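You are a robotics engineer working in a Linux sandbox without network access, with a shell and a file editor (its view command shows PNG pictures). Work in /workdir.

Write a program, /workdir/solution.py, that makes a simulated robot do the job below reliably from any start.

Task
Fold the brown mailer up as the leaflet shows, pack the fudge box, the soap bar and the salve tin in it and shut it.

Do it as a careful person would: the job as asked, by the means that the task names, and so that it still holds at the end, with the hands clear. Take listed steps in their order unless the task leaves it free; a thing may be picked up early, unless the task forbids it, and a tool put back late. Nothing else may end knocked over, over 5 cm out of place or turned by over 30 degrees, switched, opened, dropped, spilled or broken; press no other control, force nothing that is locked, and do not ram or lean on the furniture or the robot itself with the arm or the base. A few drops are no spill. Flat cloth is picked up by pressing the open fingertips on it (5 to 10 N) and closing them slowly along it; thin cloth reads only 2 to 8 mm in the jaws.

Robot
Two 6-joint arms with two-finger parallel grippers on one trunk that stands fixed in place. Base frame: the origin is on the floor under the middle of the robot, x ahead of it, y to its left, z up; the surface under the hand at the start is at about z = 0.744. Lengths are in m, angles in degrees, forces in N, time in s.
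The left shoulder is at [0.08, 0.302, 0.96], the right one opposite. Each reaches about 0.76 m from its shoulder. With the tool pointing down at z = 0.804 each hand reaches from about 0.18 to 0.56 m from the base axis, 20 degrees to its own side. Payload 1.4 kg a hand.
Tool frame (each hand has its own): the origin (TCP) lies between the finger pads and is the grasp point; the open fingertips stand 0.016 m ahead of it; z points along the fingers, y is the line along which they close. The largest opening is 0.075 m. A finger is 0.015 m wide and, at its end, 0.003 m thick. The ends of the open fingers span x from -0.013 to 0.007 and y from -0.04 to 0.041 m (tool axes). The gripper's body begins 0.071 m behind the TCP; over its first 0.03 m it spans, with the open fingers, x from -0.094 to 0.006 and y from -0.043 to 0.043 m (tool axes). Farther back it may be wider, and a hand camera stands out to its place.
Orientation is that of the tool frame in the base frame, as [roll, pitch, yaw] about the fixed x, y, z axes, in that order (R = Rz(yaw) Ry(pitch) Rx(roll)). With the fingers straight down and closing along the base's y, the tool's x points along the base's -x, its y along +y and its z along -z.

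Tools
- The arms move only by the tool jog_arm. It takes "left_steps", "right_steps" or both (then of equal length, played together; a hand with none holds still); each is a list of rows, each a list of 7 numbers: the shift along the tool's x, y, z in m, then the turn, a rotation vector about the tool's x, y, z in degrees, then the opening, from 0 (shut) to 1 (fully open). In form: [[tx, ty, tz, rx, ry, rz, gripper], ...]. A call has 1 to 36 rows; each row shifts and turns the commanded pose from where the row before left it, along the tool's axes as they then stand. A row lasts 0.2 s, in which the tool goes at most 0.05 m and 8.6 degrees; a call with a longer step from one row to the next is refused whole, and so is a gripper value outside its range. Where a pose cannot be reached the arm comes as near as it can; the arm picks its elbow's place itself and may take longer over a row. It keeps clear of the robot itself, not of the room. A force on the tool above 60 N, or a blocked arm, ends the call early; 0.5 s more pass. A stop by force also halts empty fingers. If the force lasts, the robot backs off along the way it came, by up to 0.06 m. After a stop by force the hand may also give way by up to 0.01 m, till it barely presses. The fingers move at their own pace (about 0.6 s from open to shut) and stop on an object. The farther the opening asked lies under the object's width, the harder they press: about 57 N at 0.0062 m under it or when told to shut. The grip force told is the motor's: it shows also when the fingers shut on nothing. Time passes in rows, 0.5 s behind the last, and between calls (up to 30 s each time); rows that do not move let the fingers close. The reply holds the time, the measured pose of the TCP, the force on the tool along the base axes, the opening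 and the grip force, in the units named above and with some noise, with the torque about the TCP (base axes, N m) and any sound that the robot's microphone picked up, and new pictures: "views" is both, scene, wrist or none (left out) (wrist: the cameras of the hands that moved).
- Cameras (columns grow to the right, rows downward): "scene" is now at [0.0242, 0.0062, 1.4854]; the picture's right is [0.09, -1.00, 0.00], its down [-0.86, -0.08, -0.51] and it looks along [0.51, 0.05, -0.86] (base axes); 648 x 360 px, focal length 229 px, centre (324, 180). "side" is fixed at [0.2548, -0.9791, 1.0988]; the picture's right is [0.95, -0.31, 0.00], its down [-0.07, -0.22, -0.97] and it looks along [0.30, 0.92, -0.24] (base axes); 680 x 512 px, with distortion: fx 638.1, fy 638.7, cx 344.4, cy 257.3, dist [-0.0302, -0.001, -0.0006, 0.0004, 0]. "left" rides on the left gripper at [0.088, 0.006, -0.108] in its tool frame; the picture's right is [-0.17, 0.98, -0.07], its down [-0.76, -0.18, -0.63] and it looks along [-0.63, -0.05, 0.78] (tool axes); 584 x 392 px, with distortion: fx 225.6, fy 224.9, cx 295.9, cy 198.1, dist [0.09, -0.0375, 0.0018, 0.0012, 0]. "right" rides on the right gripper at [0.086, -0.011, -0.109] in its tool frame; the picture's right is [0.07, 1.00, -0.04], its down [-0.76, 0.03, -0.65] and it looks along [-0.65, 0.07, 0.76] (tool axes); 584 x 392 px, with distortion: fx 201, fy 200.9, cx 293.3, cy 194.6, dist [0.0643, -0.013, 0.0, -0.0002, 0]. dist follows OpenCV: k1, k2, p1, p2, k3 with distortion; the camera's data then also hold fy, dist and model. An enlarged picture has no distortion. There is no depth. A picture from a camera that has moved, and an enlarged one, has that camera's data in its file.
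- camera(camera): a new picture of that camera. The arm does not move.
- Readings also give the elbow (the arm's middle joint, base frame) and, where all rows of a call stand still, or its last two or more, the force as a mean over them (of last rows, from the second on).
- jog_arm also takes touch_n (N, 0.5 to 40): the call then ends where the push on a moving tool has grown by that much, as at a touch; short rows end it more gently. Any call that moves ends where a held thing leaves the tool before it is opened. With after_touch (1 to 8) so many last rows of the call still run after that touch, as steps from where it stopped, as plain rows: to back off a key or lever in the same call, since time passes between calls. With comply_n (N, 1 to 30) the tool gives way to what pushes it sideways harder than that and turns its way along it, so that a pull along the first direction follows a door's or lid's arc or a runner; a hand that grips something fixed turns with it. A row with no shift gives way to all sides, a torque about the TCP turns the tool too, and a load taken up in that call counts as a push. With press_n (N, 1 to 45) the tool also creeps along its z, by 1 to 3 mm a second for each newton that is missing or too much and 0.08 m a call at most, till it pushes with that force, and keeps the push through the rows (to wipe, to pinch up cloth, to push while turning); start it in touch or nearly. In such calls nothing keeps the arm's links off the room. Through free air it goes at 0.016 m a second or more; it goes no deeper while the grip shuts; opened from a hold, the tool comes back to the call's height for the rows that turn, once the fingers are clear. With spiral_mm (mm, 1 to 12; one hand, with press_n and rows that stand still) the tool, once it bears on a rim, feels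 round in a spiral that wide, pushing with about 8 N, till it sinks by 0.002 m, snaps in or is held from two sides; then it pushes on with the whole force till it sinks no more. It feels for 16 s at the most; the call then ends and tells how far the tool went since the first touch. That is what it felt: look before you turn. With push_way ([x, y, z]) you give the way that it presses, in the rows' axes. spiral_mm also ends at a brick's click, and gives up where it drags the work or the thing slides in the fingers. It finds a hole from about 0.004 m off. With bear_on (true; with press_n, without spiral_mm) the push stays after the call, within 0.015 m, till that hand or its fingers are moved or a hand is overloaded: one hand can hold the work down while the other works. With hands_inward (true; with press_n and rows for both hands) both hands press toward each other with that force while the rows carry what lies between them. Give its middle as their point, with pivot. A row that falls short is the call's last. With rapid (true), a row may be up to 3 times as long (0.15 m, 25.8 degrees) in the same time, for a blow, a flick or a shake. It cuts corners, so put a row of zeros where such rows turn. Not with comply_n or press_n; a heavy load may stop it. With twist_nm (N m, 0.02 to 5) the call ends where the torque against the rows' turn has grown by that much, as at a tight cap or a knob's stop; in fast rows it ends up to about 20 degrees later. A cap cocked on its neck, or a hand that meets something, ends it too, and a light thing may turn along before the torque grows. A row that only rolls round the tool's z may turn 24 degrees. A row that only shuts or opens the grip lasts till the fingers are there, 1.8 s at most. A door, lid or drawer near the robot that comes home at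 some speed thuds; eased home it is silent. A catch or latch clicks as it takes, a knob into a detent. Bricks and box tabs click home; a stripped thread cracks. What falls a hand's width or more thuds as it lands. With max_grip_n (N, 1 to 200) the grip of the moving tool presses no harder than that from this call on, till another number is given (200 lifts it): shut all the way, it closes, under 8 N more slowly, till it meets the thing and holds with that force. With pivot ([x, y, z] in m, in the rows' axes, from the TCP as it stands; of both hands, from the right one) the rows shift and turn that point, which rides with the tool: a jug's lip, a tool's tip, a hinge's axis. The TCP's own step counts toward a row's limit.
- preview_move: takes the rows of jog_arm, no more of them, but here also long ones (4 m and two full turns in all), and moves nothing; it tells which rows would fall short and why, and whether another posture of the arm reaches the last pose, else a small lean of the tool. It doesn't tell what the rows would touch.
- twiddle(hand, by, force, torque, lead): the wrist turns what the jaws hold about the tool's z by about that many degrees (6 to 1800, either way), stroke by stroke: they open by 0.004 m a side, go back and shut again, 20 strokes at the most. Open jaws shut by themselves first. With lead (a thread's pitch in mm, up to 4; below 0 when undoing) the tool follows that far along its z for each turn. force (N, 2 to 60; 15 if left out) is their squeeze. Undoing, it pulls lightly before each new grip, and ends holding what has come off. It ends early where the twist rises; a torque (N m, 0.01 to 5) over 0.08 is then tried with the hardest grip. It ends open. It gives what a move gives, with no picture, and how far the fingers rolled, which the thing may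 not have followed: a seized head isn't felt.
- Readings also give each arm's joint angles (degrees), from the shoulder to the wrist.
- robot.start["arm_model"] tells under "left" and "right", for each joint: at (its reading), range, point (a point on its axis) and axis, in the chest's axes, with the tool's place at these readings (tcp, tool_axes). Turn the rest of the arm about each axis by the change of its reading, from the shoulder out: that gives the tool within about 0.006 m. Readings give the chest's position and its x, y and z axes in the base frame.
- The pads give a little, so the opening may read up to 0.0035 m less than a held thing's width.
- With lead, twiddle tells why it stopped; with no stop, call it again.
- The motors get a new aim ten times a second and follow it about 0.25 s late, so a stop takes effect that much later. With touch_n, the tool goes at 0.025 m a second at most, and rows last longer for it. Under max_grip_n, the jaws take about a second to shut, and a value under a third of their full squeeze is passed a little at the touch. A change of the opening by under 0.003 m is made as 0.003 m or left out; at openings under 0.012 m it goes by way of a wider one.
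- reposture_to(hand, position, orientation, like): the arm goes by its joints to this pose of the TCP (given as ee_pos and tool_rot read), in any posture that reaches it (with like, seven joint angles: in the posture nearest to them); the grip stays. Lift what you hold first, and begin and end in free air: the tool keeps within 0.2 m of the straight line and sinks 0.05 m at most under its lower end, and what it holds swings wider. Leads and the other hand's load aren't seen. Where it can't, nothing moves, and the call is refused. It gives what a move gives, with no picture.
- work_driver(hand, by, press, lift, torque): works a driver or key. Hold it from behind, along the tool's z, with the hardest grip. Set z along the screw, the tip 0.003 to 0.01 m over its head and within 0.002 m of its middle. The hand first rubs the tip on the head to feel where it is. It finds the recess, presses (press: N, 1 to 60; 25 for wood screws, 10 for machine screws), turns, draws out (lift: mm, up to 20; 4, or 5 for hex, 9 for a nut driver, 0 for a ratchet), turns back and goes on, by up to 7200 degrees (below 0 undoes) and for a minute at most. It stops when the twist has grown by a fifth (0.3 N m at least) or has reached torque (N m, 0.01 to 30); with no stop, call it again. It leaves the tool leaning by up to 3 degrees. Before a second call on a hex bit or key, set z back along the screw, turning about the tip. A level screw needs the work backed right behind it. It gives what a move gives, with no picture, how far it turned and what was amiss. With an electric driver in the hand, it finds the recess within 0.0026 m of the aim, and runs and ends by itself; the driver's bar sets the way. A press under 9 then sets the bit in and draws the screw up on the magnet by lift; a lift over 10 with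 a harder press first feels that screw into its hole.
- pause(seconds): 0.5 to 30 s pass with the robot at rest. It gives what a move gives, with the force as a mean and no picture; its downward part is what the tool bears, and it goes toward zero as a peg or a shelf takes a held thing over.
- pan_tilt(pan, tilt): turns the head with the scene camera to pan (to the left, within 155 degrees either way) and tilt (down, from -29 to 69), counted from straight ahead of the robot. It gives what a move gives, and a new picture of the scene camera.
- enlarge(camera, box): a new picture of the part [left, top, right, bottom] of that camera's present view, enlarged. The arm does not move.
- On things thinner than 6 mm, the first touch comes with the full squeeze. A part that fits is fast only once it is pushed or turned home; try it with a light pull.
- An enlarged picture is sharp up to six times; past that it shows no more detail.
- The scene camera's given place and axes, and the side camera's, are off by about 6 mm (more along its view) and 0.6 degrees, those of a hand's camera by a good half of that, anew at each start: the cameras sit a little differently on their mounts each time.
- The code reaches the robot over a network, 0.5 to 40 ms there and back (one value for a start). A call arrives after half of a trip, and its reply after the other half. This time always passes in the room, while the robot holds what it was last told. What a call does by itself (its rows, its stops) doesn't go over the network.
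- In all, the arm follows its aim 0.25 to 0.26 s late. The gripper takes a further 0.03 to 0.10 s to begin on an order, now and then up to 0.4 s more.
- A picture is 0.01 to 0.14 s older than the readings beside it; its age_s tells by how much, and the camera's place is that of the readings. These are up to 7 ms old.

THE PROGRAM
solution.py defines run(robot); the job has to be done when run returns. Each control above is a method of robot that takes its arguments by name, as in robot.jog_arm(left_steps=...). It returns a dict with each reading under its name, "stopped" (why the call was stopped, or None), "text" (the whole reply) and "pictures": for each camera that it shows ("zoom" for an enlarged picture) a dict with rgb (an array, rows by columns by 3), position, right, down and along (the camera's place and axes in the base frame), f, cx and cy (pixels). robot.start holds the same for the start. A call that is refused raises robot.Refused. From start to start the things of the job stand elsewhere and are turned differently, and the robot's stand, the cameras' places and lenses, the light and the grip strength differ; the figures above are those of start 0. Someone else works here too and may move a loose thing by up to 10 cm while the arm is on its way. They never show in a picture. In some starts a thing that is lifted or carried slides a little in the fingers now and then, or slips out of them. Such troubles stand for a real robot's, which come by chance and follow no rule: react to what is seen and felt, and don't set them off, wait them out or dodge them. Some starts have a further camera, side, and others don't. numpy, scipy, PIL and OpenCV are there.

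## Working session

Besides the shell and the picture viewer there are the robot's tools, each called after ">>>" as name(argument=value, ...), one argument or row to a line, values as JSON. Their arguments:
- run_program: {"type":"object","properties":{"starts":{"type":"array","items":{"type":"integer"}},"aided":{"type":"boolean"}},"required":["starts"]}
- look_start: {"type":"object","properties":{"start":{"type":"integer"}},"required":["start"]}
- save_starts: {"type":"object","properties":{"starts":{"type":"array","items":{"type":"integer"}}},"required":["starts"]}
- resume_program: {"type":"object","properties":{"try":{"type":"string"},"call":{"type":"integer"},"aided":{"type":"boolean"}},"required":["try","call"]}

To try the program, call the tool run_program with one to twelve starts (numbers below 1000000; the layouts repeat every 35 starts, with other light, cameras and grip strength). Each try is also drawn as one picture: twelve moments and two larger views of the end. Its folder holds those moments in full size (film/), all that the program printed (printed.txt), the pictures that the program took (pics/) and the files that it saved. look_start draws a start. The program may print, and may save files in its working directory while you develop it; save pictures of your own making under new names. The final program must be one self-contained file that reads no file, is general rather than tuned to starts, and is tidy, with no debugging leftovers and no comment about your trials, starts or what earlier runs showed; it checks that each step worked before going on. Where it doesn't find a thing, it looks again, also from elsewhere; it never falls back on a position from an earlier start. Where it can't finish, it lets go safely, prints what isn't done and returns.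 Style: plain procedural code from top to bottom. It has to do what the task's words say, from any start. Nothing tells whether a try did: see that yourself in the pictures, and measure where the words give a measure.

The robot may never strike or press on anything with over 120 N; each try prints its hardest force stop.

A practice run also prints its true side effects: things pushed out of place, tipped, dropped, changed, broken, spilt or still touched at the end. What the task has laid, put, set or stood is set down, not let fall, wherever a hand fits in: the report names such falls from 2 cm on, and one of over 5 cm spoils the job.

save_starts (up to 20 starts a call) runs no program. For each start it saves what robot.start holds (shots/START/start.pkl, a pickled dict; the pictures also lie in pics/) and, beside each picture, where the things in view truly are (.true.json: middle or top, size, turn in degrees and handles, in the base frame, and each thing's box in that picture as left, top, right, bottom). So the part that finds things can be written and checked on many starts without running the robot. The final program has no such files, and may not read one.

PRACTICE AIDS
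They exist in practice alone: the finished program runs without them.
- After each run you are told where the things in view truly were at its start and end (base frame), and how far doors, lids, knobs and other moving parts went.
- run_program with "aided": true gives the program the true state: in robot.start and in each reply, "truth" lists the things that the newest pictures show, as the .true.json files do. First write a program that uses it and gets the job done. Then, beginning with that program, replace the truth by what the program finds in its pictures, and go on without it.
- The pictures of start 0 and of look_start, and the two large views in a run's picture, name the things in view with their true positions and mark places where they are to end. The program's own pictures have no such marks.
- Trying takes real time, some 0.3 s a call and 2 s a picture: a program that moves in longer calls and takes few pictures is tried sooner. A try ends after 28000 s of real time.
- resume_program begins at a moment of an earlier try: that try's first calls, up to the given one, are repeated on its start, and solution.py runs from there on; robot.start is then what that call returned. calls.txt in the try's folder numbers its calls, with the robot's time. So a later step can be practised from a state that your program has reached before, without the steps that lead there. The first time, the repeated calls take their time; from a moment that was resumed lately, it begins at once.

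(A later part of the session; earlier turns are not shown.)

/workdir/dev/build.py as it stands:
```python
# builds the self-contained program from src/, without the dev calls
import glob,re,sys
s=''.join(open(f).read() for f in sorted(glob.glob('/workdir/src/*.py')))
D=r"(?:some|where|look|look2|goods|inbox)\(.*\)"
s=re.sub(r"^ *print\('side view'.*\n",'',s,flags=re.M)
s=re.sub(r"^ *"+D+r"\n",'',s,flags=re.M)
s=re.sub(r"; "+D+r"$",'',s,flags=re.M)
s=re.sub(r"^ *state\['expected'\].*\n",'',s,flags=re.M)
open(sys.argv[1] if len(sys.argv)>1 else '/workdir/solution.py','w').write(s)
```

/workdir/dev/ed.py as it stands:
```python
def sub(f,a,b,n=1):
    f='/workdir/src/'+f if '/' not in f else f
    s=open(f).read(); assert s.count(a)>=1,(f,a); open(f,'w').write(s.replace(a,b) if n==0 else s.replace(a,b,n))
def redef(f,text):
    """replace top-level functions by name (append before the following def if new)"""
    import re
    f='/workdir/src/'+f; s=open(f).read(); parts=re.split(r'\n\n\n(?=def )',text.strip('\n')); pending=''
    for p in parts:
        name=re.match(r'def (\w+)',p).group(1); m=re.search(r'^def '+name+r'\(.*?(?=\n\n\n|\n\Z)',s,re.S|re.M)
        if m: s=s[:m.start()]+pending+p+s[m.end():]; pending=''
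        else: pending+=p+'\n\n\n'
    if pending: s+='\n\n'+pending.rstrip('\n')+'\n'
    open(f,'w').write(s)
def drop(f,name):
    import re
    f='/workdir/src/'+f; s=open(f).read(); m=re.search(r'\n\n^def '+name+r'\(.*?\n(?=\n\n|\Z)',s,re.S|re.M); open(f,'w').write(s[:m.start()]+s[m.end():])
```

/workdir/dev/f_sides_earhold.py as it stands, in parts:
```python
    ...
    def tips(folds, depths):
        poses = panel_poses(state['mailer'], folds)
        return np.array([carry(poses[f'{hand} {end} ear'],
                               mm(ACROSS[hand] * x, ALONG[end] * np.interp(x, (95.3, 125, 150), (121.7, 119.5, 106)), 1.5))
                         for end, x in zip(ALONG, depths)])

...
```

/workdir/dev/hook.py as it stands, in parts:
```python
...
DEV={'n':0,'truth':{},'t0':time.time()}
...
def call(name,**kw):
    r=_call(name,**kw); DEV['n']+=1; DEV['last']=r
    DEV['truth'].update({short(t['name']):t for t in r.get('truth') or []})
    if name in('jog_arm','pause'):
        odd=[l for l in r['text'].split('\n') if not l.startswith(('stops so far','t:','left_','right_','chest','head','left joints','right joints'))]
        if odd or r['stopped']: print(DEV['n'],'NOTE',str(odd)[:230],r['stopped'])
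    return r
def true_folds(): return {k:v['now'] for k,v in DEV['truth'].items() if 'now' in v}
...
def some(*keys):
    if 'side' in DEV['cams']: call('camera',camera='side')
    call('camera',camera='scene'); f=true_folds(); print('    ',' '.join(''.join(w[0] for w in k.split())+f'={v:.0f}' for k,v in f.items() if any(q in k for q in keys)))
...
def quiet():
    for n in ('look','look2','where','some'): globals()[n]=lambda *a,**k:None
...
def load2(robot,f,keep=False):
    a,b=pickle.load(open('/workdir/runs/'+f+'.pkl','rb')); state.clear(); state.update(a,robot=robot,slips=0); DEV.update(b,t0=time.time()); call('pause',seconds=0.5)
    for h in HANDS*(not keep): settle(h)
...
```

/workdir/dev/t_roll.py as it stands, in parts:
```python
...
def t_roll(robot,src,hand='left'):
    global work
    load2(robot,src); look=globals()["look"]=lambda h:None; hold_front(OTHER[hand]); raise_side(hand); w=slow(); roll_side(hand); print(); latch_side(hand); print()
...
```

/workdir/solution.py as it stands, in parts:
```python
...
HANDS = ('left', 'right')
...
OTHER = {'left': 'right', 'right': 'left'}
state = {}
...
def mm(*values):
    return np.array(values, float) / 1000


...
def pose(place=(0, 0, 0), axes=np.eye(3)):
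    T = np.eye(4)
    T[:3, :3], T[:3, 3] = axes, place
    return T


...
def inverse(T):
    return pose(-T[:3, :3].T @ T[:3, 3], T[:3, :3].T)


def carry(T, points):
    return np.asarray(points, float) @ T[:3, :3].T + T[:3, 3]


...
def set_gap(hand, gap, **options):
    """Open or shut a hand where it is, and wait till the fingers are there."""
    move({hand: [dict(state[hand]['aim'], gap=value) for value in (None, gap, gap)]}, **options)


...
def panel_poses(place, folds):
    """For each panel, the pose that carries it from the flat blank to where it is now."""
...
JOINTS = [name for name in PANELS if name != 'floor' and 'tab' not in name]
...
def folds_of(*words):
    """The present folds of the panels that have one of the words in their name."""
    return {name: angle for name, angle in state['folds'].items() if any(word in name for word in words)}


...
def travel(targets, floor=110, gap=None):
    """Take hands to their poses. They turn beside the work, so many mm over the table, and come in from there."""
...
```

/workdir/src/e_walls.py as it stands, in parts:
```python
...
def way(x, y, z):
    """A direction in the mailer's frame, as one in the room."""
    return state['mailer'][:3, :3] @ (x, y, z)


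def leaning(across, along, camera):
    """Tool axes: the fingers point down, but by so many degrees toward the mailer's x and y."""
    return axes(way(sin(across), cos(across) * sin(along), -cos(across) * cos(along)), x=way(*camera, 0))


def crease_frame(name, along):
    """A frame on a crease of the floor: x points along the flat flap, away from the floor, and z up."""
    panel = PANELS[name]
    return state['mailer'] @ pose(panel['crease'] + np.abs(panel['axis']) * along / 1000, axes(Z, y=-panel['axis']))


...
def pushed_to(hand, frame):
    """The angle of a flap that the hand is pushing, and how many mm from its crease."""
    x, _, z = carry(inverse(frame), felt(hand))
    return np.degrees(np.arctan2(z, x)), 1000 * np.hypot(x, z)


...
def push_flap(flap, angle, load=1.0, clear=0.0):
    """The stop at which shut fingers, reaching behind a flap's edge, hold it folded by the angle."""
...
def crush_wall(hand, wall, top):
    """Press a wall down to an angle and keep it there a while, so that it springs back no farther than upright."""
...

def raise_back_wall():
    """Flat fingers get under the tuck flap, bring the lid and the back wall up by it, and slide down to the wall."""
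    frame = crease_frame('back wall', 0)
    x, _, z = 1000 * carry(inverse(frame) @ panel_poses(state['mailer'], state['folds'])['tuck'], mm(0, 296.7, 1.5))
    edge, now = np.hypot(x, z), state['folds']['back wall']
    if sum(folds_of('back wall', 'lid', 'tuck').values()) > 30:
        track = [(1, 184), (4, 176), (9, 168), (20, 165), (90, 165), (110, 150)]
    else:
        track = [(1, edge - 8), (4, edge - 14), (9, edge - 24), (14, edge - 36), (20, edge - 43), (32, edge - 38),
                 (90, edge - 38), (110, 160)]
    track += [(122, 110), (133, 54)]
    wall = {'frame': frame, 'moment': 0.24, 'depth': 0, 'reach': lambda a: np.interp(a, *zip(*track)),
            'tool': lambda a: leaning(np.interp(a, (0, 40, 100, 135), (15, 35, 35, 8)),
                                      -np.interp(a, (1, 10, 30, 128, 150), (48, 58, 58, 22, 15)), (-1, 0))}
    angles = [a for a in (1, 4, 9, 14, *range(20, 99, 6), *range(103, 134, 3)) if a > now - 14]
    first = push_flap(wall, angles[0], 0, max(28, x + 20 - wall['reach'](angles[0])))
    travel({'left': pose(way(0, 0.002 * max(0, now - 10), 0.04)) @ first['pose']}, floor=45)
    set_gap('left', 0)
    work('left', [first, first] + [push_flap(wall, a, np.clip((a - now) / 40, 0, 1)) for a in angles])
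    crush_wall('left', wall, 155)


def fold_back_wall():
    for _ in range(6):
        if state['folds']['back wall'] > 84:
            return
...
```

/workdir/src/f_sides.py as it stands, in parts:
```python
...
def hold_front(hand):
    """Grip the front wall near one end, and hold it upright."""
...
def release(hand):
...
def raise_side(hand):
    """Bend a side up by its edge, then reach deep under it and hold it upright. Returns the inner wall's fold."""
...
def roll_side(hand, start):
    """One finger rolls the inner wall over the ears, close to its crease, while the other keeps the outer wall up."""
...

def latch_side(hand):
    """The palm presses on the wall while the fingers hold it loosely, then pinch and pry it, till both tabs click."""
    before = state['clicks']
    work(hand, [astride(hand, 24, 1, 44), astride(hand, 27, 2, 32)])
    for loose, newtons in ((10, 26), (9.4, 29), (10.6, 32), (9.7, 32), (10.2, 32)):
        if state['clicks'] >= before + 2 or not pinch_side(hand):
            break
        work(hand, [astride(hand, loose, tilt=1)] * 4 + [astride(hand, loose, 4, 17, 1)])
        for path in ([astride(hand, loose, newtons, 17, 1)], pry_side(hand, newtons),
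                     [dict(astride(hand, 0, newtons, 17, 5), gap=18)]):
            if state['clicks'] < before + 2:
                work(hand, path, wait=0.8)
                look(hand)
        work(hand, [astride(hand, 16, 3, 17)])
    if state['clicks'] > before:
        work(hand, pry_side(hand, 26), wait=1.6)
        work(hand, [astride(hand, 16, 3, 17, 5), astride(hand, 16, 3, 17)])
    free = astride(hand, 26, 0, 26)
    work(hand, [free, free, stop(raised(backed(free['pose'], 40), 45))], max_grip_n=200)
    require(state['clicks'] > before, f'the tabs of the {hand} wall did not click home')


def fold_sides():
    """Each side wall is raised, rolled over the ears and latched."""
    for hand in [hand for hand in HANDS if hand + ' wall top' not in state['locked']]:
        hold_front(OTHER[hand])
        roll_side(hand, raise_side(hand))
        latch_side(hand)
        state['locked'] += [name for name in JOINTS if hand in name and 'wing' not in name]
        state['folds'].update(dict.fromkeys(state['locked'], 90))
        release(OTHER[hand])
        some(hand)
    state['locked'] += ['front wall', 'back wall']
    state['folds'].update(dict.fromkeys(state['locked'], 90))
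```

View /workdir/runs/188_start238/film.png

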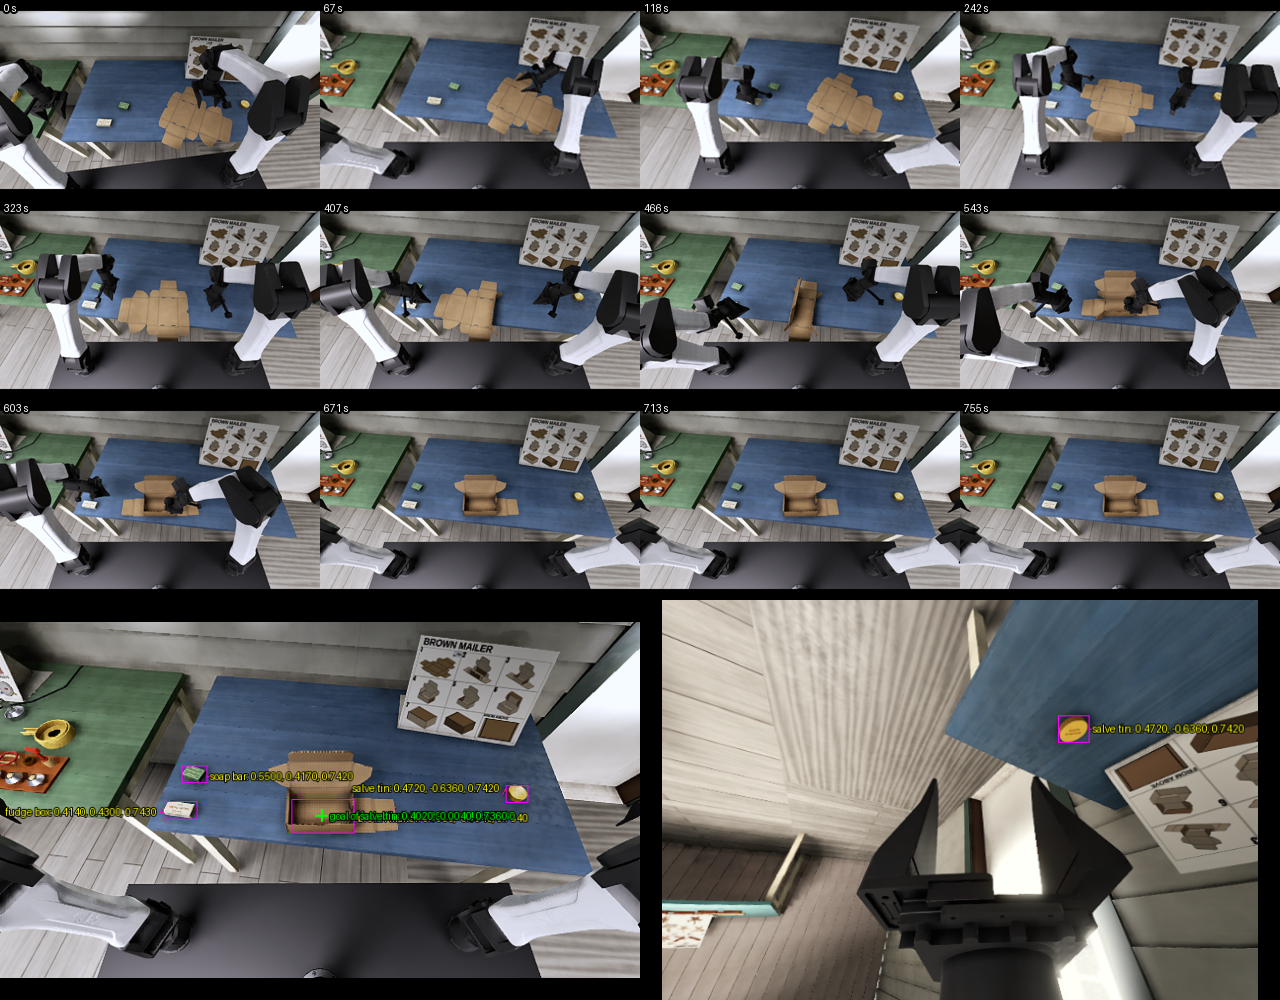

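```bash
cd /workdir; python3 - <<'E'
import cv2,numpy as np
d='runs/188_start238/'
ims=[cv2.resize(cv2.imread(d+'pics/%d_zoom.png'%n)[110:350,150:390],None,fx=2,fy=2,interpolation=cv2.INTER_CUBIC) for n in (454,476,501)]
cv2.imwrite('pics/m.png',np.hstack(ims))
E
sed -n '408,440p' runs/188_start238/calls.txt | awk '{printf "%s:%s:%s ", $1,$2,$4}'; md5sum solution.py best.py
```

```text
408:615.7:jog_arm 409:617.2:jog_arm 410:618.5:jog_arm 411:621.9:jog_arm 412:623.6:jog_arm 413:624.9:jog_arm 414:624.9:camera 415:624.9:enlarge 416:627.3:jog_arm 417:628.0:jog_arm 418:629.2:jog_arm 419:630.5:jog_arm 420:633.4:jog_arm 421:633.4:camera 422:633.5:enlarge 423:641.2:jog_arm 424:642.1:jog_arm 425:644.6:jog_arm 426:647.4:jog_arm 427:648.9:jog_arm 428:651.0:jog_arm 429:655.2:jog_arm 430:655.9:jog_arm 431:656.6:reposture_to 432:657.4:reposture_to 433:658.1:reposture_to 434:658.8:reposture_to 435:659.9:jog_arm 436:661.7:jog_arm 437:663.2:jog_arm 438:664.5:jog_arm 439:666.2:jog_arm 440:667.8:jog_arm bdea564a81e78d97d660a1887a012a81  solution.py
bdea564a81e78d97d660a1887a012a81  best.py
```

View /workdir/pics/m.png

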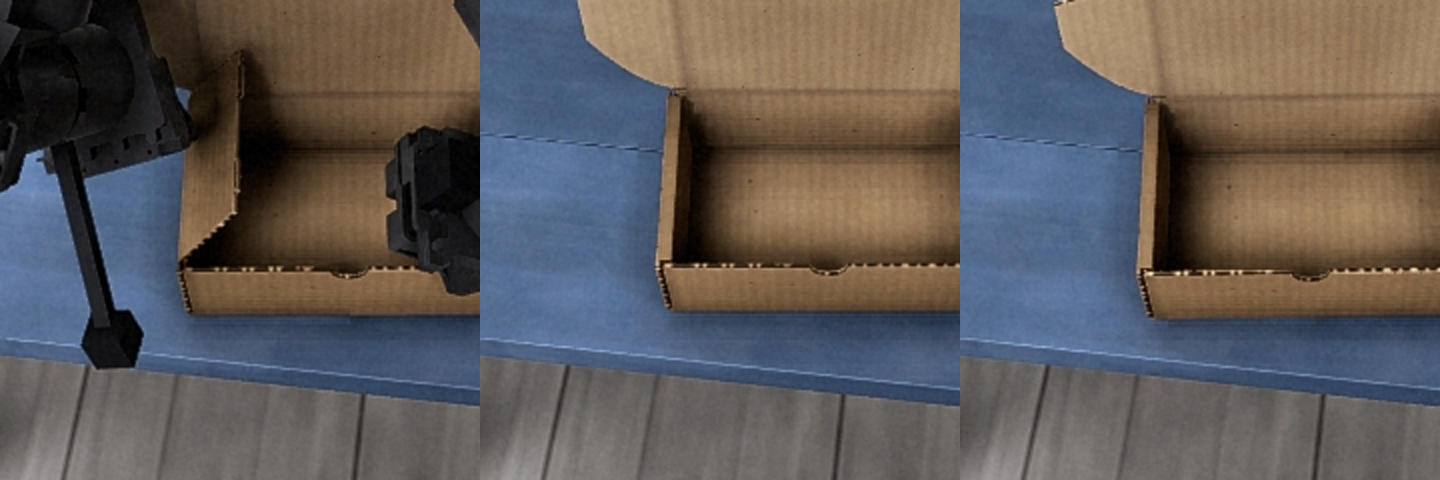

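```bash
cd /workdir; cat > dev/sol_peek.py <<'E'
def run(robot):
    print('\n'.join(l[:200] for l in robot.start['text'].split('\n') if not l.startswith(('chest','head','left_elbow','right_elbow','left_mom','right_mom'))))
    r=robot.camera(camera='scene')
    print([(t['name'][13:],round(t['now'])) for t in r['truth'] if 'now' in t and abs(t['now'])>2],[(t['centre'],t['yaw'],t['tilt']) for t in r['truth'] if t['name']=='brown mailer'])
    for c in ('left','right','side'):
        try: robot.camera(camera=c)
        except Exception: pass
E
cp dev/sol_peek.py solution.py
```

```text
(no output)
```

>>> resume_program(
  try="188_start238",
  call=430,
  aided=true,
)

```text
start 238: the program ran to its end; ended at 656 s after 4 calls; force stops 1, the hardest at 60 N; side effects: farm box front is still touched; farm box left roll is still touched; picture: runs/189_start238/film.png
truly, at the start (base frame, m): brown mailer middle [0.455, -0.214, 0.734], turned 149.0 degrees; fudge box middle [0.44, 0.283, 0.743], turned 81.0 degrees; brown mailer inside top [0.453, -0.218, 0.736], turned 149.0 degrees; soap bar middle [0.551, 0.169, 0.742], turned 69.0 degrees; salve tin middle [0.472, -0.636, 0.742], turned -151.0 degrees; brown mailer right back ear middle [0.305, -0.228, 0.734], turned to -0.0 degrees (shut 90.0, open 0.0); brown mailer back wall middle [0.408, -0.292, 0.734], turned to -0.0 degrees (shut 90.0, open 0.0); brown mailer right lid wing middle [0.266, -0.311, 0.734], turned to 0.0 degrees (shut 90.0, open 0.0); brown mailer lid middle [0.361, -0.369, 0.734], turned to -0.0 degrees (shut 90.0, open 0.0); brown mailer right outer wall middle [0.344, -0.146, 0.734], turned to -0.0 degrees (shut 90.0, open 0.0); brown mailer right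 wall top middle [0.313, -0.127, 0.734], turned to -0.0 degrees (shut 90.0, open 0.0); brown mailer right inner wall middle [0.283, -0.109, 0.734], turned to -0.0 degrees (shut 90.0, open 0.0); brown mailer tuck flap middle [0.316, -0.443, 0.734], turned to -0.0 degrees (shut 90.0, open 0.0); brown mailer left back ear middle [0.512, -0.354, 0.734], turned to 0.0 degrees (shut 90.0, open 0.0); brown mailer left lid wing middle [0.455, -0.428, 0.734], turned to 0.0 degrees (shut 90.0, open 0.0); brown mailer right front ear middle [0.399, -0.074, 0.734], turned to -0.0 degrees (shut 90.0, open 0.0)
truly, at the end (base frame, m): brown mailer middle [0.404, -0.004, 0.734], turned -90.0 degrees; fudge box middle [0.414, 0.43, 0.743], turned 81.0 degrees; brown mailer inside top [0.408, -0.004, 0.736], turned -90.0 degrees; soap bar middle [0.55, 0.417, 0.742], turned 69.0 degrees; salve tin middle [0.472, -0.636, 0.742], turned -151.0 degrees; brown mailer left inner wall middle [0.405, 0.088, 0.767], turned to 86.1 degrees (shut 90.0, open 0.0); brown mailer left outer wall middle [0.405, 0.095, 0.767], turned to 89.6 degrees (shut 90.0, open 0.0); brown mailer left back ear middle [0.439, 0.091, 0.766], turned to 89.5 degrees (shut 90.0, open 0.0); brown mailer right front ear middle [0.37, -0.099, 0.766], turned to 88.5 degrees (shut 90.0, open 0.0); brown mailer left wall top middle [0.405, 0.091, 0.799], turned to 93.8 degrees (shut 90.0, open 0.0); brown mailer left front ear middle [0.372, 0.091, 0.766], turned to 89.5 degrees (shut 90.0, open 0.0); brown mailer front wall middle [0.345, -0.003, 0.766], turned to 89.4 degrees (shut 90.0, open 0.0); brown mailer right back ear middle [0.437, -0.1, 0.766], turned to 88.8 degrees (shut 90.0, open 0.0); brown mailer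 right outer wall middle [0.403, -0.135, 0.734], turned to 0.4 degrees (shut 90.0, open 0.0); brown mailer back wall middle [0.464, -0.004, 0.767], turned to 88.1 degrees (shut 90.0, open 0.0); brown mailer left lid wing middle [0.471, 0.107, 0.857], turned to 0.2 degrees (shut 90.0, open 0.0)
truly, parts that move: brown mailer right back ear turns from 90 (shut) to 0 (open) degrees: -0 at the start, -61.9 to 154 on the way, 88.8 at the end; brown mailer back wall turns from 90 (shut) to 0 (open) degrees: -0 at the start, -0.1 to 157.2 on the way, 88.1 at the end; brown mailer right lid wing turns from 90 (shut) to 0 (open) degrees: 0 at the start, 0 to 0.1 on the way, 0.1 at the end; brown mailer lid turns from 90 (shut) to 0 (open) degrees: -0 at the start, -15.4 to 3.3 on the way, -2.8 at the end; brown mailer right outer wall turns from 90 (shut) to 0 (open) degrees: -0 at the start, -0 to 0.7 on the way, 0.4 at the end; brown mailer right wall top turns from 90 (shut) to 0 (open) degrees: -0 at the start, -0.4 to -0 on the way, -0.1 at the end; brown mailer right inner wall turns from 90 (shut) to 0 (open) degrees: -0 at the start, -0 to 0.4 on the way, 0.3 at the end; brown mailer tuck flap turns from 90 (shut) to 0 (open) degrees: -0 at the start, -0 to 44.9 on the way, 19.5 at the end
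t: 655.9
left_ee_pos: [0.4141, 0.0751, 0.7689]
left_tool_rot: [164.3, 48.1, 170.3]
left_force: [3.6, -2.0, 1.0]
left_opening: 0.0267
left_grasp_force: 0.1
left_joint angles: [44.5, 35.6, 0.0, 122.4, -11.9, 129.2, 29.5]
right_ee_pos: [0.3419, -0.0665, 0.7895]
right_tool_rot: [-178.1, 34.0, -88.3]
right_force: [2.1, 1.9, -1.3]
right_opening: 0.0024
right_grasp_force: 44.2
right_joint angles: [32.5, 23.9, 0.0, 125.5, 9.8, 62.4, -53.5]
left joints allow a turn about the tool's z of: [20.0, -90.0]
right joints allow a turn about the tool's z of: [180.0, -60.0]
heard: click, click
stops so far: 1, the hardest at 60 N
stopped in row 2 (left hand): the force on the tool passed its limit at 60 N (the readings are from after the stop); the commanded pose is now the measured one
[('left inner wall', 86), ('left outer wall', 90), ('left back ear', 90), ('right front ear', 88), ('left wall top', 94), ('left front ear', 90), ('front wall', 89), ('right back ear', 89), ('back wall', 88)] [([0.404, -0.004, 0.734], -90.0, 0)]
```

>>> resume_program(
  try="188_start244",
  call=225,
  aided=true,
)

```text
start 244: the program ran to its end; ended at 335 s after 4 calls; force stops 0; side effects: farm box lid is still touched; farm box flap is still touched; farm box right inner is still touched; picture: runs/190_start244/film.png
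truly, at the start (base frame, m): brown mailer middle [0.324, -0.068, 0.745], turned -114.0 degrees; fudge box middle [0.53, 0.135, 0.754], turned 119.0 degrees; brown mailer inside top [0.327, -0.069, 0.747], turned -114.0 degrees; soap bar middle [0.232, 0.282, 0.754], turned 13.0 degrees; salve tin middle [0.334, -0.379, 0.754], turned 82.0 degrees; brown mailer left front ear middle [0.291, 0.08, 0.745], turned to -0.0 degrees (shut 90.0, open 0.0); brown mailer right back ear middle [0.356, -0.215, 0.745], turned to 0.0 degrees (shut 90.0, open 0.0); brown mailer right outer wall middle [0.27, -0.187, 0.745], turned to -0.0 degrees (shut 90.0, open 0.0); brown mailer left wall top middle [0.392, 0.085, 0.745], turned to 0.0 degrees (shut 90.0, open 0.0); brown mailer left outer wall middle [0.377, 0.052, 0.745], turned to -0.0 degrees (shut 90.0, open 0.0); brown mailer right wall top middle [0.255, -0.22, 0.745], turned to 0.0 degrees (shut 90.0, open 0.0); brown mailer left inner wall middle [0.406, 0.117, 0.745], turned to 0.0 degrees (shut 90.0, open 0.0); brown mailer right inner wall middle [0.241, -0.252, 0.745], turned to 0.0 degrees (shut 90.0, open 0.0); brown mailer right lid wing middle [0.444, -0.244, 0.745], turned to 0.0 degrees (shut 90.0, open 0.0); brown mailer back wall middle [0.407, -0.105, 0.745], turned to -0.0 degrees (shut 90.0, open 0.0); brown mailer front wall middle [0.24, -0.03, 0.745], turned to 0.0 degrees (shut 90.0, open 0.0)
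truly, at the end (base frame, m): brown mailer middle [0.374, -0.018, 0.745], turned -16.0 degrees; fudge box middle [0.547, 0.416, 0.754], turned 119.0 degrees; soap bar middle [0.294, 0.4, 0.754], turned 53.0 degrees; salve tin middle [0.334, -0.379, 0.754], turned 82.0 degrees; brown mailer right inner wall middle [0.569, -0.072, 0.745], turned to 0.4 degrees (shut 90.0, open 0.0); brown mailer tuck flap middle [0.366, -0.048, 0.807], turned to -3.5 degrees (shut 90.0, open 0.0); brown mailer right wall top middle [0.535, -0.063, 0.745], turned to -0.4 degrees (shut 90.0, open 0.0); brown mailer lid middle [0.389, 0.034, 0.793], turned to 134.2 degrees (shut 90.0, open 0.0); brown mailer front wall middle [0.36, -0.068, 0.777], turned to 102.1 degrees (shut 90.0, open 0.0); brown mailer right outer wall middle [0.5, -0.053, 0.745], turned to 0.0 degrees (shut 90.0, open 0.0); brown mailer back wall middle [0.397, 0.064, 0.765], turned to 37.5 degrees (shut 90.0, open 0.0); brown mailer right front ear middle [0.466, -0.115, 0.779], turned to -40.3 degrees (shut 90.0, open 0.0); brown mailer left lid wing middle [0.281, 0.063, 0.793], turned to -0.2 degrees (shut 90.0, open 0.0); brown mailer right lid wing middle [0.496, 0.003, 0.793], turned to -0.2 degrees (shut 90.0, open 0.0); brown mailer left front ear middle [0.245, -0.054, 0.779], turned to -40.3 degrees (shut 90.0, open 0.0); brown mailer right back ear middle [0.513, 0.03, 0.764], turned to 0.0 degrees (shut 90.0, open 0.0)
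truly, parts that move: brown mailer left front ear turns from 90 (shut) to 0 (open) degrees: -0 at the start, -74.2 to -0 on the way, -40.3 at the end; brown mailer right back ear turns from 90 (shut) to 0 (open) degrees: 0 at the start, 0 to 0 on the way, 0 at the end; brown mailer right outer wall turns from 90 (shut) to 0 (open) degrees: -0 at the start, -0 to -0 on the way, 0 at the end; brown mailer left wall top turns from 90 (shut) to 0 (open) degrees: 0 at the start, 0 to 0 on the way, -0 at the end; brown mailer left outer wall turns from 90 (shut) to 0 (open) degrees: -0 at the start, -0 to -0 on the way, 0 at the end; brown mailer right wall top turns from 90 (shut) to 0 (open) degrees: 0 at the start, -0.4 to 0 on the way, -0.4 at the end; brown mailer left inner wall turns from 90 (shut) to 0 (open) degrees: 0 at the start, 0 to 0 on the way, 0 at the end; brown mailer right inner wall turns from 90 (shut) to 0 (open) degrees: 0 at the start, 0 to 0.4 on the way, 0.4 at the end
t: 334.6
left_ee_pos: [0.3777, -0.007, 0.8162]
left_tool_rot: [-153.3, 8.4, 166.5]
left_force: [-1.5, -1.5, 7.0]
left_opening: 0.0
left_grasp_force: 42.1
left_joint angles: [33.9, 39.3, 0.0, 94.0, 29.2, 68.0, 21.9]
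right_ee_pos: [0.5601, -0.0985, 0.7514]
right_tool_rot: [179.2, 23.7, -116.7]
right_force: [-0.2, -2.3, 29.6]
right_opening: 0.038
right_grasp_force: 0.1
right_joint angles: [19.8, 65.2, 0.0, 56.8, 40.9, 73.3, -41.2]
left joints allow a turn about the tool's z of: [140.0, -100.0]
right joints allow a turn about the tool's z of: [160.0, -70.0]
[('tuck flap', -4), ('lid', 134), ('front wall', 102), ('back wall', 38), ('right front ear', -40), ('left front ear', -40)] [([0.374, -0.018, 0.745], -16.0, 0)]
```

```bash
cd /workdir && cp best.py solution.py; ls runs/189*/pics runs/190*/pics
```

```text
runs/189_start238/pics:
480_scene.json
480_scene.png
481_left.json
481_left.png
482_right.json
482_right.png
483_side.json
483_side.png

runs/190_start244/pics:
264_scene.json
264_scene.png
265_left.json
265_left.png
266_right.json
266_right.png
267_side.json
267_side.png
```

```bash
cd /workdir && python3 - <<'E'
exec(open('dev/ed.py').read())
redef('e_walls.py','''def raise_back_wall():
    """Flat fingers bring the back wall half up by the tuck flap, then push it over by the lid and slide down to it.

    They leave the card on their way from the flap to the lid, since the crease between can catch their tips.
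    """
    frame = crease_frame('back wall', 0)
    x, _, z = 1000 * carry(inverse(frame) @ panel_poses(state['mailer'], state['folds'])['tuck'], mm(0, 296.7, 1.5))
    by_lid = {'frame': frame, 'moment': 0.24, 'depth': 0,
              'reach': lambda a: np.interp(a, (1, 4, 9, 20, 90, 110, 122, 133), (184, 176, 168, 162, 162, 150, 110, 54)),
              'tool': lambda a: leaning(np.interp(a, (0, 40, 100, 135), (15, 35, 35, 8)),
                                        -np.interp(a, (1, 10, 30, 128, 150), (48, 58, 58, 22, 15)), (-1, 0))}
    by_flap = {**by_lid, 'reach': lambda a: np.hypot(x, z) - np.interp(a, (1, 4, 9, 14, 20, 32), (8, 14, 24, 36, 43, 38))}
    now, flat = state['folds']['back wall'], sum(folds_of('back wall', 'lid', 'tuck').values()) < 30
    angles = [a for a in (1, 4, 9, 14, *range(20, 99, 6), *range(103, 134, 3)) if a > now - 14]
    start = by_flap if flat else by_lid
    path = [push_flap(start, angles[0], 0, max(28, x + 20 - start['reach'](angles[0])))] * 2
    travel({'left': pose(way(0, 0.002 * max(0, now - 10), 0.04)) @ path[0]['pose']}, floor=45)
    set_gap('left', 0)
    if flat:
        work('left', path + [push_flap(by_flap, a, np.clip((a - now) / 40, 0, 1)) for a in angles if a < 100]
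             + [push_flap(by_flap, a, max(0, (a - 40) / 60)) for a in range(90, 19, -10)])
        path, now = [push_flap(by_lid, 20, 0)], 33
    work('left', path + [push_flap(by_lid, a, np.clip((a - now) / 40, 0, 1)) for a in angles if a > now - 14])
    crush_wall('left', by_lid, 155)
''')
redef('f_sides.py','''def fold_sides():
    """Each side wall is raised, rolled over the ears and latched."""
    for hand in [hand for hand in HANDS if hand + ' wall top' not in state['locked']]:
        hold_front(OTHER[hand])
        roll_side(hand, raise_side(hand))
        before = state['clicks']
        try:
            latch_side(hand, before)
        finally:    # the tabs can snap home so hard that the arm is stopped, and the wall is latched all the same
            if state['clicks'] > before:
                state['locked'] += [name for name in JOINTS if hand in name and 'wing' not in name]
                state['folds'].update(dict.fromkeys(state['locked'], 90))
        release(OTHER[hand])
        some(hand)
    state['locked'] += ['front wall', 'back wall']
    state['folds'].update(dict.fromkeys(state['locked'], 90))
''')
sub('f_sides.py','''def latch_side(hand):
    """The palm presses on the wall while the fingers hold it loosely, then pinch and pry it, till both tabs click."""
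    before = state['clicks']
''','''def latch_side(hand, before):
    """The palm presses on the wall while the fingers hold it loosely, then pinch and pry it, till two more tabs click."""
''')
E
cat > dev/sol_back.py <<'E'
exec(open('/workdir/dev/hook.py').read()); exec(open('/workdir/dev/t_roll.py').read())
_w=work; _rb=raise_back_wall
def work(hand,path,**o):
    if not DEV.get('slow') or len(path)<20: return _w(hand,path,**o)
    for i in range(0,len(path),3):
        _w(hand,path[i:i+3]); call('camera',camera='scene'); f=true_folds()
        builtins.print('%.0f/%.0f:'%pushed_to(hand,crease_frame('back wall',0)),*[round(f.get(k,0)) for k in ('back wall','lid','tuck')],end=' | ')
def run(robot):
    load2(robot,'185_start211/S_front'); quiet(); DEV['slow']=1; fold_back_wall()
E
cp dev/sol_back.py solution.py; grep SAVED runs/185_start211/log.txt | head -4; grep pause runs/185_start211/calls.txt | head -4
```

```text
SAVED cal at call 61 t=69 real=101
SAVED clear at call 94 t=104 real=145
129 blank [380. -25.] -14.6 | SAVED laid at call 131 t=155 real=222
SAVED front at call 163 t=205 real=318
61 69.4 s pause
94 103.7 s pause
131 155.4 s pause
163 205.2 s pause
```

>>> resume_program(
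  try="185_start211",
  call=163,
  aided=true,
)

```text
start 211: the program ran to its end; ended at 284 s after 76 calls; force stops 0; side effects: none; picture: runs/191_start211/film.png
truly, at the start (base frame, m): brown mailer middle [0.45, 0.049, 0.748], turned -72.0 degrees; fudge box middle [0.422, 0.408, 0.757], turned -104.0 degrees; brown mailer inside top [0.454, 0.05, 0.749], turned -72.0 degrees; soap bar middle [0.419, -0.222, 0.756], turned -16.0 degrees; salve tin middle [0.624, 0.47, 0.757], turned -161.0 degrees; brown mailer left inner wall middle [0.386, 0.241, 0.748], turned to 0.0 degrees (shut 90.0, open 0.0); brown mailer left wall top middle [0.397, 0.207, 0.748], turned to 0.0 degrees (shut 90.0, open 0.0); brown mailer left front ear middle [0.326, 0.135, 0.748], turned to -0.0 degrees (shut 90.0, open 0.0); brown mailer left outer wall middle [0.409, 0.173, 0.748], turned to -0.0 degrees (shut 90.0, open 0.0); brown mailer front wall middle [0.363, 0.02, 0.748], turned to 0.0 degrees (shut 90.0, open 0.0); brown mailer right front ear middle [0.402, -0.095, 0.748], turned to -0.0 degrees (shut 90.0, open 0.0); brown mailer left back ear middle [0.497, 0.192, 0.748], turned to 0.0 degrees (shut 90.0, open 0.0); brown mailer right outer wall middle [0.491, -0.076, 0.748], turned to -0.0 degrees (shut 90.0, open 0.0); brown mailer right wall top middle [0.502, -0.11, 0.748], turned to 0.0 degrees (shut 90.0, open 0.0); brown mailer back wall middle [0.537, 0.078, 0.748], turned to -0.0 degrees (shut 90.0, open 0.0); brown mailer right inner wall middle [0.513, -0.143, 0.748], turned to 0.0 degrees (shut 90.0, open 0.0)
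truly, at the end (base frame, m): brown mailer middle [0.376, -0.017, 0.748], turned -14.0 degrees; fudge box middle [0.422, 0.408, 0.757], turned -104.0 degrees; brown mailer inside top [0.377, -0.013, 0.749], turned -14.0 degrees; soap bar middle [0.37, -0.366, 0.756], turned -15.0 degrees; salve tin middle [0.624, 0.47, 0.757], turned -161.0 degrees; brown mailer right front ear middle [0.467, -0.123, 0.776], turned to -41.0 degrees (shut 90.0, open 0.0); brown mailer front wall middle [0.36, -0.078, 0.78], turned to 81.7 degrees (shut 90.0, open 0.0); brown mailer left back ear middle [0.283, 0.082, 0.781], turned to -40.3 degrees (shut 90.0, open 0.0); brown mailer left lid wing middle [0.28, 0.056, 0.87], turned to -0.0 degrees (shut 90.0, open 0.0); brown mailer right outer wall middle [0.503, -0.049, 0.748], turned to 0.0 degrees (shut 90.0, open 0.0); brown mailer lid middle [0.388, 0.028, 0.87], turned to -2.9 degrees (shut 90.0, open 0.0); brown mailer back wall middle [0.39, 0.036, 0.78], turned to 97.5 degrees (shut 90.0, open 0.0); brown mailer right wall top middle [0.538, -0.058, 0.748], turned to -0.4 degrees (shut 90.0, open 0.0); brown mailer left front ear middle [0.245, -0.066, 0.776], turned to -41.1 degrees (shut 90.0, open 0.0); brown mailer right inner wall middle [0.572, -0.067, 0.748], turned to 0.3 degrees (shut 90.0, open 0.0); brown mailer right lid wing middle [0.495, 0.0, 0.87], turned to -0.0 degrees (shut 90.0, open 0.0)
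truly, parts that move: brown mailer left inner wall turns from 90 (shut) to 0 (open) degrees: 0 at the start, 0 to 0 on the way, 0 at the end; brown mailer left wall top turns from 90 (shut) to 0 (open) degrees: 0 at the start, 0 to 0 on the way, 0 at the end; brown mailer left front ear turns from 90 (shut) to 0 (open) degrees: -0 at the start, -75.4 to -0 on the way, -41.1 at the end; brown mailer left outer wall turns from 90 (shut) to 0 (open) degrees: -0 at the start, -0 to -0 on the way, -0 at the end; brown mailer front wall turns from 90 (shut) to 0 (open) degrees: 0 at the start, 0 to 160.4 on the way, 81.7 at the end; brown mailer right front ear turns from 90 (shut) to 0 (open) degrees: -0 at the start, -75.4 to -0 on the way, -41 at the end; brown mailer left back ear turns from 90 (shut) to 0 (open) degrees: 0 at the start, -74.1 to 0 on the way, -40.3 at the end; brown mailer right outer wall turns from 90 (shut) to 0 (open) degrees: -0 at the start, -2.1 to -0 on the way, 0 at the end
fold_back_wall 178 t=229 moved -1,3,0.0 t=20 | err -1.0,-0.6,-0.2 true 
1/227: 0 0 19 | 13/203: 7 7 26 | 31/199: 21 12 23 | 49/198: 40 12 23 | 67/198: 59 12 22 | 86/201: 78 11 22 | 90/201: 84 8 22 | 59/197: 56 4 20 | 29/195: 35 1 20 | 19/194: 35 1 20 | 26/163: 35 1 20 | 44/162: 46 1 20 | 62/163: 62 2 20 | 80/162: 78 5 20 | 98/160: 96 6 20 | 109/149: 107 6 20 | 119/130: 118 6 20 | 129/92: 130 5 19 | 135/75: 137 4 19 | fold_back_wall 238 t=283 moved 0,-1,0.8 fw=82 bw=97 l=-2 lw=-2 rbe=-40 | err -1.1,-1.5,0.4 true lbe=-40
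```

```bash
cd /workdir && cp best.py solution.py
```

```text
(no output)
```

```bash
cd /workdir && ls && md5sum solution.py best.py hist/185.py && python3 dev/build.py && md5sum solution.py && diff best.py solution.py; wc solution.py
```

```text
__pycache__
best.py
dev
hist
pics
runs
shots
solution.py
src
start0
bdea564a81e78d97d660a1887a012a81  solution.py
bdea564a81e78d97d660a1887a012a81  best.py
bdea564a81e78d97d660a1887a012a81  hist/185.py
084e11bf37a6659b12b3e251e294dc49  solution.py
1398c1398,1401
<     """Flat fingers get under the tuck flap, bring the lid and the back wall up by it, and slide down to the wall."""
---
>     """Flat fingers bring the back wall half up by the tuck flap, then push it over by the lid and slide down to it.
> 
>     They leave the card on their way from the flap to the lid, since the crease between can catch their tips.
>     """
1401,1410c1404,1409
<     edge, now = np.hypot(x, z), state['folds']['back wall']
<     if sum(folds_of('back wall', 'lid', 'tuck').values()) > 30:
<         track = [(1, 184), (4, 176), (9, 168), (20, 165), (90, 165), (110, 150)]
<     else:
<         track = [(1, edge - 8), (4, edge - 14), (9, edge - 24), (14, edge - 36), (20, edge - 43), (32, edge - 38),
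<                  (90, edge - 38), (110, 160)]
<     track += [(122, 110), (133, 54)]
<     wall = {'frame': frame, 'moment': 0.24, 'depth': 0, 'reach': lambda a: np.interp(a, *zip(*track)),
<             'tool': lambda a: leaning(np.interp(a, (0, 40, 100, 135), (15, 35, 35, 8)),
<                                       -np.interp(a, (1, 10, 30, 128, 150), (48, 58, 58, 22, 15)), (-1, 0))}
---
>     by_lid = {'frame': frame, 'moment': 0.24, 'depth': 0,
>               'reach': lambda a: np.interp(a, (1, 4, 9, 20, 90, 110, 122, 133), (184, 176, 168, 162, 162, 150, 110, 54)),
>               'tool': lambda a: leaning(np.interp(a, (0, 40, 100, 135), (15, 35, 35, 8)),
>                                         -np.interp(a, (1, 10, 30, 128, 150), (48, 58, 58, 22, 15)), (-1, 0))}
>     by_flap = {**by_lid, 'reach': lambda a: np.hypot(x, z) - np.interp(a, (1, 4, 9, 14, 20, 32), (8, 14, 24, 36, 43, 38))}
>     now, flat = state['folds']['back wall'], sum(folds_of('back wall', 'lid', 'tuck').values()) < 30
1412,1413c1411,1413
<     first = push_flap(wall, angles[0], 0, max(28, x + 20 - wall['reach'](angles[0])))
<     travel({'left': pose(way(0, 0.002 * max(0, now - 10), 0.04)) @ first['pose']}, floor=45)
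---
>     start = by_flap if flat else by_lid
>     path = [push_flap(start, angles[0], 0, max(28, x + 20 - start['reach'](angles[0])))] * 2
>     travel({'left': pose(way(0, 0.002 * max(0, now - 10), 0.04)) @ path[0]['pose']}, floor=45)
1415,1416c1415,1420
<     work('left', [first, first] + [push_flap(wall, a, np.clip((a - now) / 40, 0, 1)) for a in angles])
<     crush_wall('left', wall, 155)
---
>     if flat:
>         work('left', path + [push_flap(by_flap, a, np.clip((a - now) / 40, 0, 1)) for a in angles if a < 100]
>              + [push_flap(by_flap, a, max(0, (a - 40) / 60)) for a in range(90, 19, -10)])
>         path, now = [push_flap(by_lid, 20, 0)], 33
>     work('left', path + [push_flap(by_lid, a, np.clip((a - now) / 40, 0, 1)) for a in angles if a > now - 14])
>     crush_wall('left', by_lid, 155)
1646,1648c1650,1651
< def latch_side(hand):
<     """The palm presses on the wall while the fingers hold it loosely, then pinch and pry it, till both tabs click."""
<     before = state['clicks']
---
> def latch_side(hand, before):
>     """The palm presses on the wall while the fingers hold it loosely, then pinch and pry it, till two more tabs click."""
1672,1674c1675,1681
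<         latch_side(hand)
<         state['locked'] += [name for name in JOINTS if hand in name and 'wing' not in name]
<         state['folds'].update(dict.fromkeys(state['locked'], 90))
---
>         before = state['clicks']
>         try:
>             latch_side(hand, before)
>         finally:    # the tabs can snap home so hard that the arm is stopped, and the wall is latched all the same
>             if state['clicks'] > before:
>                 state['locked'] += [name for name in JOINTS if hand in name and 'wing' not in name]
>                 state['folds'].update(dict.fromkeys(state['locked'], 90))
 2013 13055 99383 solution.py
```

```bash
cd /workdir && cp solution.py hist/192.py && python3 - <<'E'
import ast,builtins
src=open('solution.py').read()
t=ast.parse(src)
defined=set(dir(builtins))
for n in ast.walk(t):
    if isinstance(n,(ast.FunctionDef,ast.ClassDef)): defined.add(n.name)
    elif isinstance(n,ast.Name) and isinstance(n.ctx,ast.Store): defined.add(n.id)
    elif isinstance(n,ast.arg): defined.add(n.arg)
    elif isinstance(n,(ast.Import,ast.ImportFrom)):
        for a in n.names: defined.add((a.asname or a.name).split('.')[0])
    elif isinstance(n,ast.ExceptHandler) and n.name: defined.add(n.name)
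print({n.id for n in ast.walk(t) if isinstance(n,ast.Name) and n.id not in defined})
E
grep -n -i "truth\|open(\|dev\b\|debug" solution.py; sed -n 1395,1425p solution.py; sed -n 1645,1690p solution.py
```

```text
set()


def raise_back_wall():
    """Flat fingers bring the back wall half up by the tuck flap, then push it over by the lid and slide down to it.

    They leave the card on their way from the flap to the lid, since the crease between can catch their tips.
    """
    frame = crease_frame('back wall', 0)
    x, _, z = 1000 * carry(inverse(frame) @ panel_poses(state['mailer'], state['folds'])['tuck'], mm(0, 296.7, 1.5))
    by_lid = {'frame': frame, 'moment': 0.24, 'depth': 0,
              'reach': lambda a: np.interp(a, (1, 4, 9, 20, 90, 110, 122, 133), (184, 176, 168, 162, 162, 150, 110, 54)),
              'tool': lambda a: leaning(np.interp(a, (0, 40, 100, 135), (15, 35, 35, 8)),
                                        -np.interp(a, (1, 10, 30, 128, 150), (48, 58, 58, 22, 15)), (-1, 0))}
    by_flap = {**by_lid, 'reach': lambda a: np.hypot(x, z) - np.interp(a, (1, 4, 9, 14, 20, 32), (8, 14, 24, 36, 43, 38))}
    now, flat = state['folds']['back wall'], sum(folds_of('back wall', 'lid', 'tuck').values()) < 30
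    angles = [a for a in (1, 4, 9, 14, *range(20, 99, 6), *range(103, 134, 3)) if a > now - 14]
    start = by_flap if flat else by_lid
    path = [push_flap(start, angles[0], 0, max(28, x + 20 - start['reach'](angles[0])))] * 2
    travel({'left': pose(way(0, 0.002 * max(0, now - 10), 0.04)) @ path[0]['pose']}, floor=45)
    set_gap('left', 0)
    if flat:
        work('left', path + [push_flap(by_flap, a, np.clip((a - now) / 40, 0, 1)) for a in angles if a < 100]
             + [push_flap(by_flap, a, max(0, (a - 40) / 60)) for a in range(90, 19, -10)])
        path, now = [push_flap(by_lid, 20, 0)], 33
    work('left', path + [push_flap(by_lid, a, np.clip((a - now) / 40, 0, 1)) for a in angles if a > now - 14])
    crush_wall('left', by_lid, 155)


def fold_back_wall():
    for _ in range(6):
        if state['folds']['back wall'] > 84:
def pry_side(hand, newtons):
    """The stops at which the hand pinches a double wall under its palm, and rocks it so that the inner wall sinks."""
    return [astride(hand, 0, share * newtons, 17, tilt) for share, tilt in ((1, 0), (1, 0), (1, 0), (0, 0), (0, 0), (1, 10))]


def latch_side(hand, before):
    """The palm presses on the wall while the fingers hold it loosely, then pinch and pry it, till two more tabs click."""
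    work(hand, [astride(hand, 24, 1, 44), astride(hand, 27, 2, 32)])
    for loose, newtons in ((10, 26), (9.4, 29), (10.6, 32), (9.7, 32), (10.2, 32)):
        if state['clicks'] >= before + 2 or not pinch_side(hand):
            break
        work(hand, [astride(hand, loose, tilt=1)] * 4 + [astride(hand, loose, 4, 17, 1)])
        for path in ([astride(hand, loose, newtons, 17, 1)], pry_side(hand, newtons),
                     [dict(astride(hand, 0, newtons, 17, 5), gap=18)]):
            if state['clicks'] < before + 2:
                work(hand, path, wait=0.8)
        work(hand, [astride(hand, 16, 3, 17)])
    if state['clicks'] > before:
        work(hand, pry_side(hand, 26), wait=1.6)
        work(hand, [astride(hand, 16, 3, 17, 5), astride(hand, 16, 3, 17)])
    free = astride(hand, 26, 0, 26)
    work(hand, [free, free, stop(raised(backed(free['pose'], 40), 45))], max_grip_n=200)
    require(state['clicks'] > before, f'the tabs of the {hand} wall did not click home')


def fold_sides():
    """Each side wall is raised, rolled over the ears and latched."""
    for hand in [hand for hand in HANDS if hand + ' wall top' not in state['locked']]:
        hold_front(OTHER[hand])
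        roll_side(hand, raise_side(hand))
        before = state['clicks']
        try:
            latch_side(hand, before)
        finally:    # the tabs can snap home so hard that the arm is stopped, and the wall is latched all the same
            if state['clicks'] > before:
                state['locked'] += [name for name in JOINTS if hand in name and 'wing' not in name]
                state['folds'].update(dict.fromkeys(state['locked'], 90))
        release(OTHER[hand])
    state['locked'] += ['front wall', 'back wall']
    state['folds'].update(dict.fromkeys(state['locked'], 90))


# ---------------------------------------------------------------- packing

SIDE_IN_BOX = {'fudge box': -1, 'soap bar': 1, 'salve tin': 0}
```

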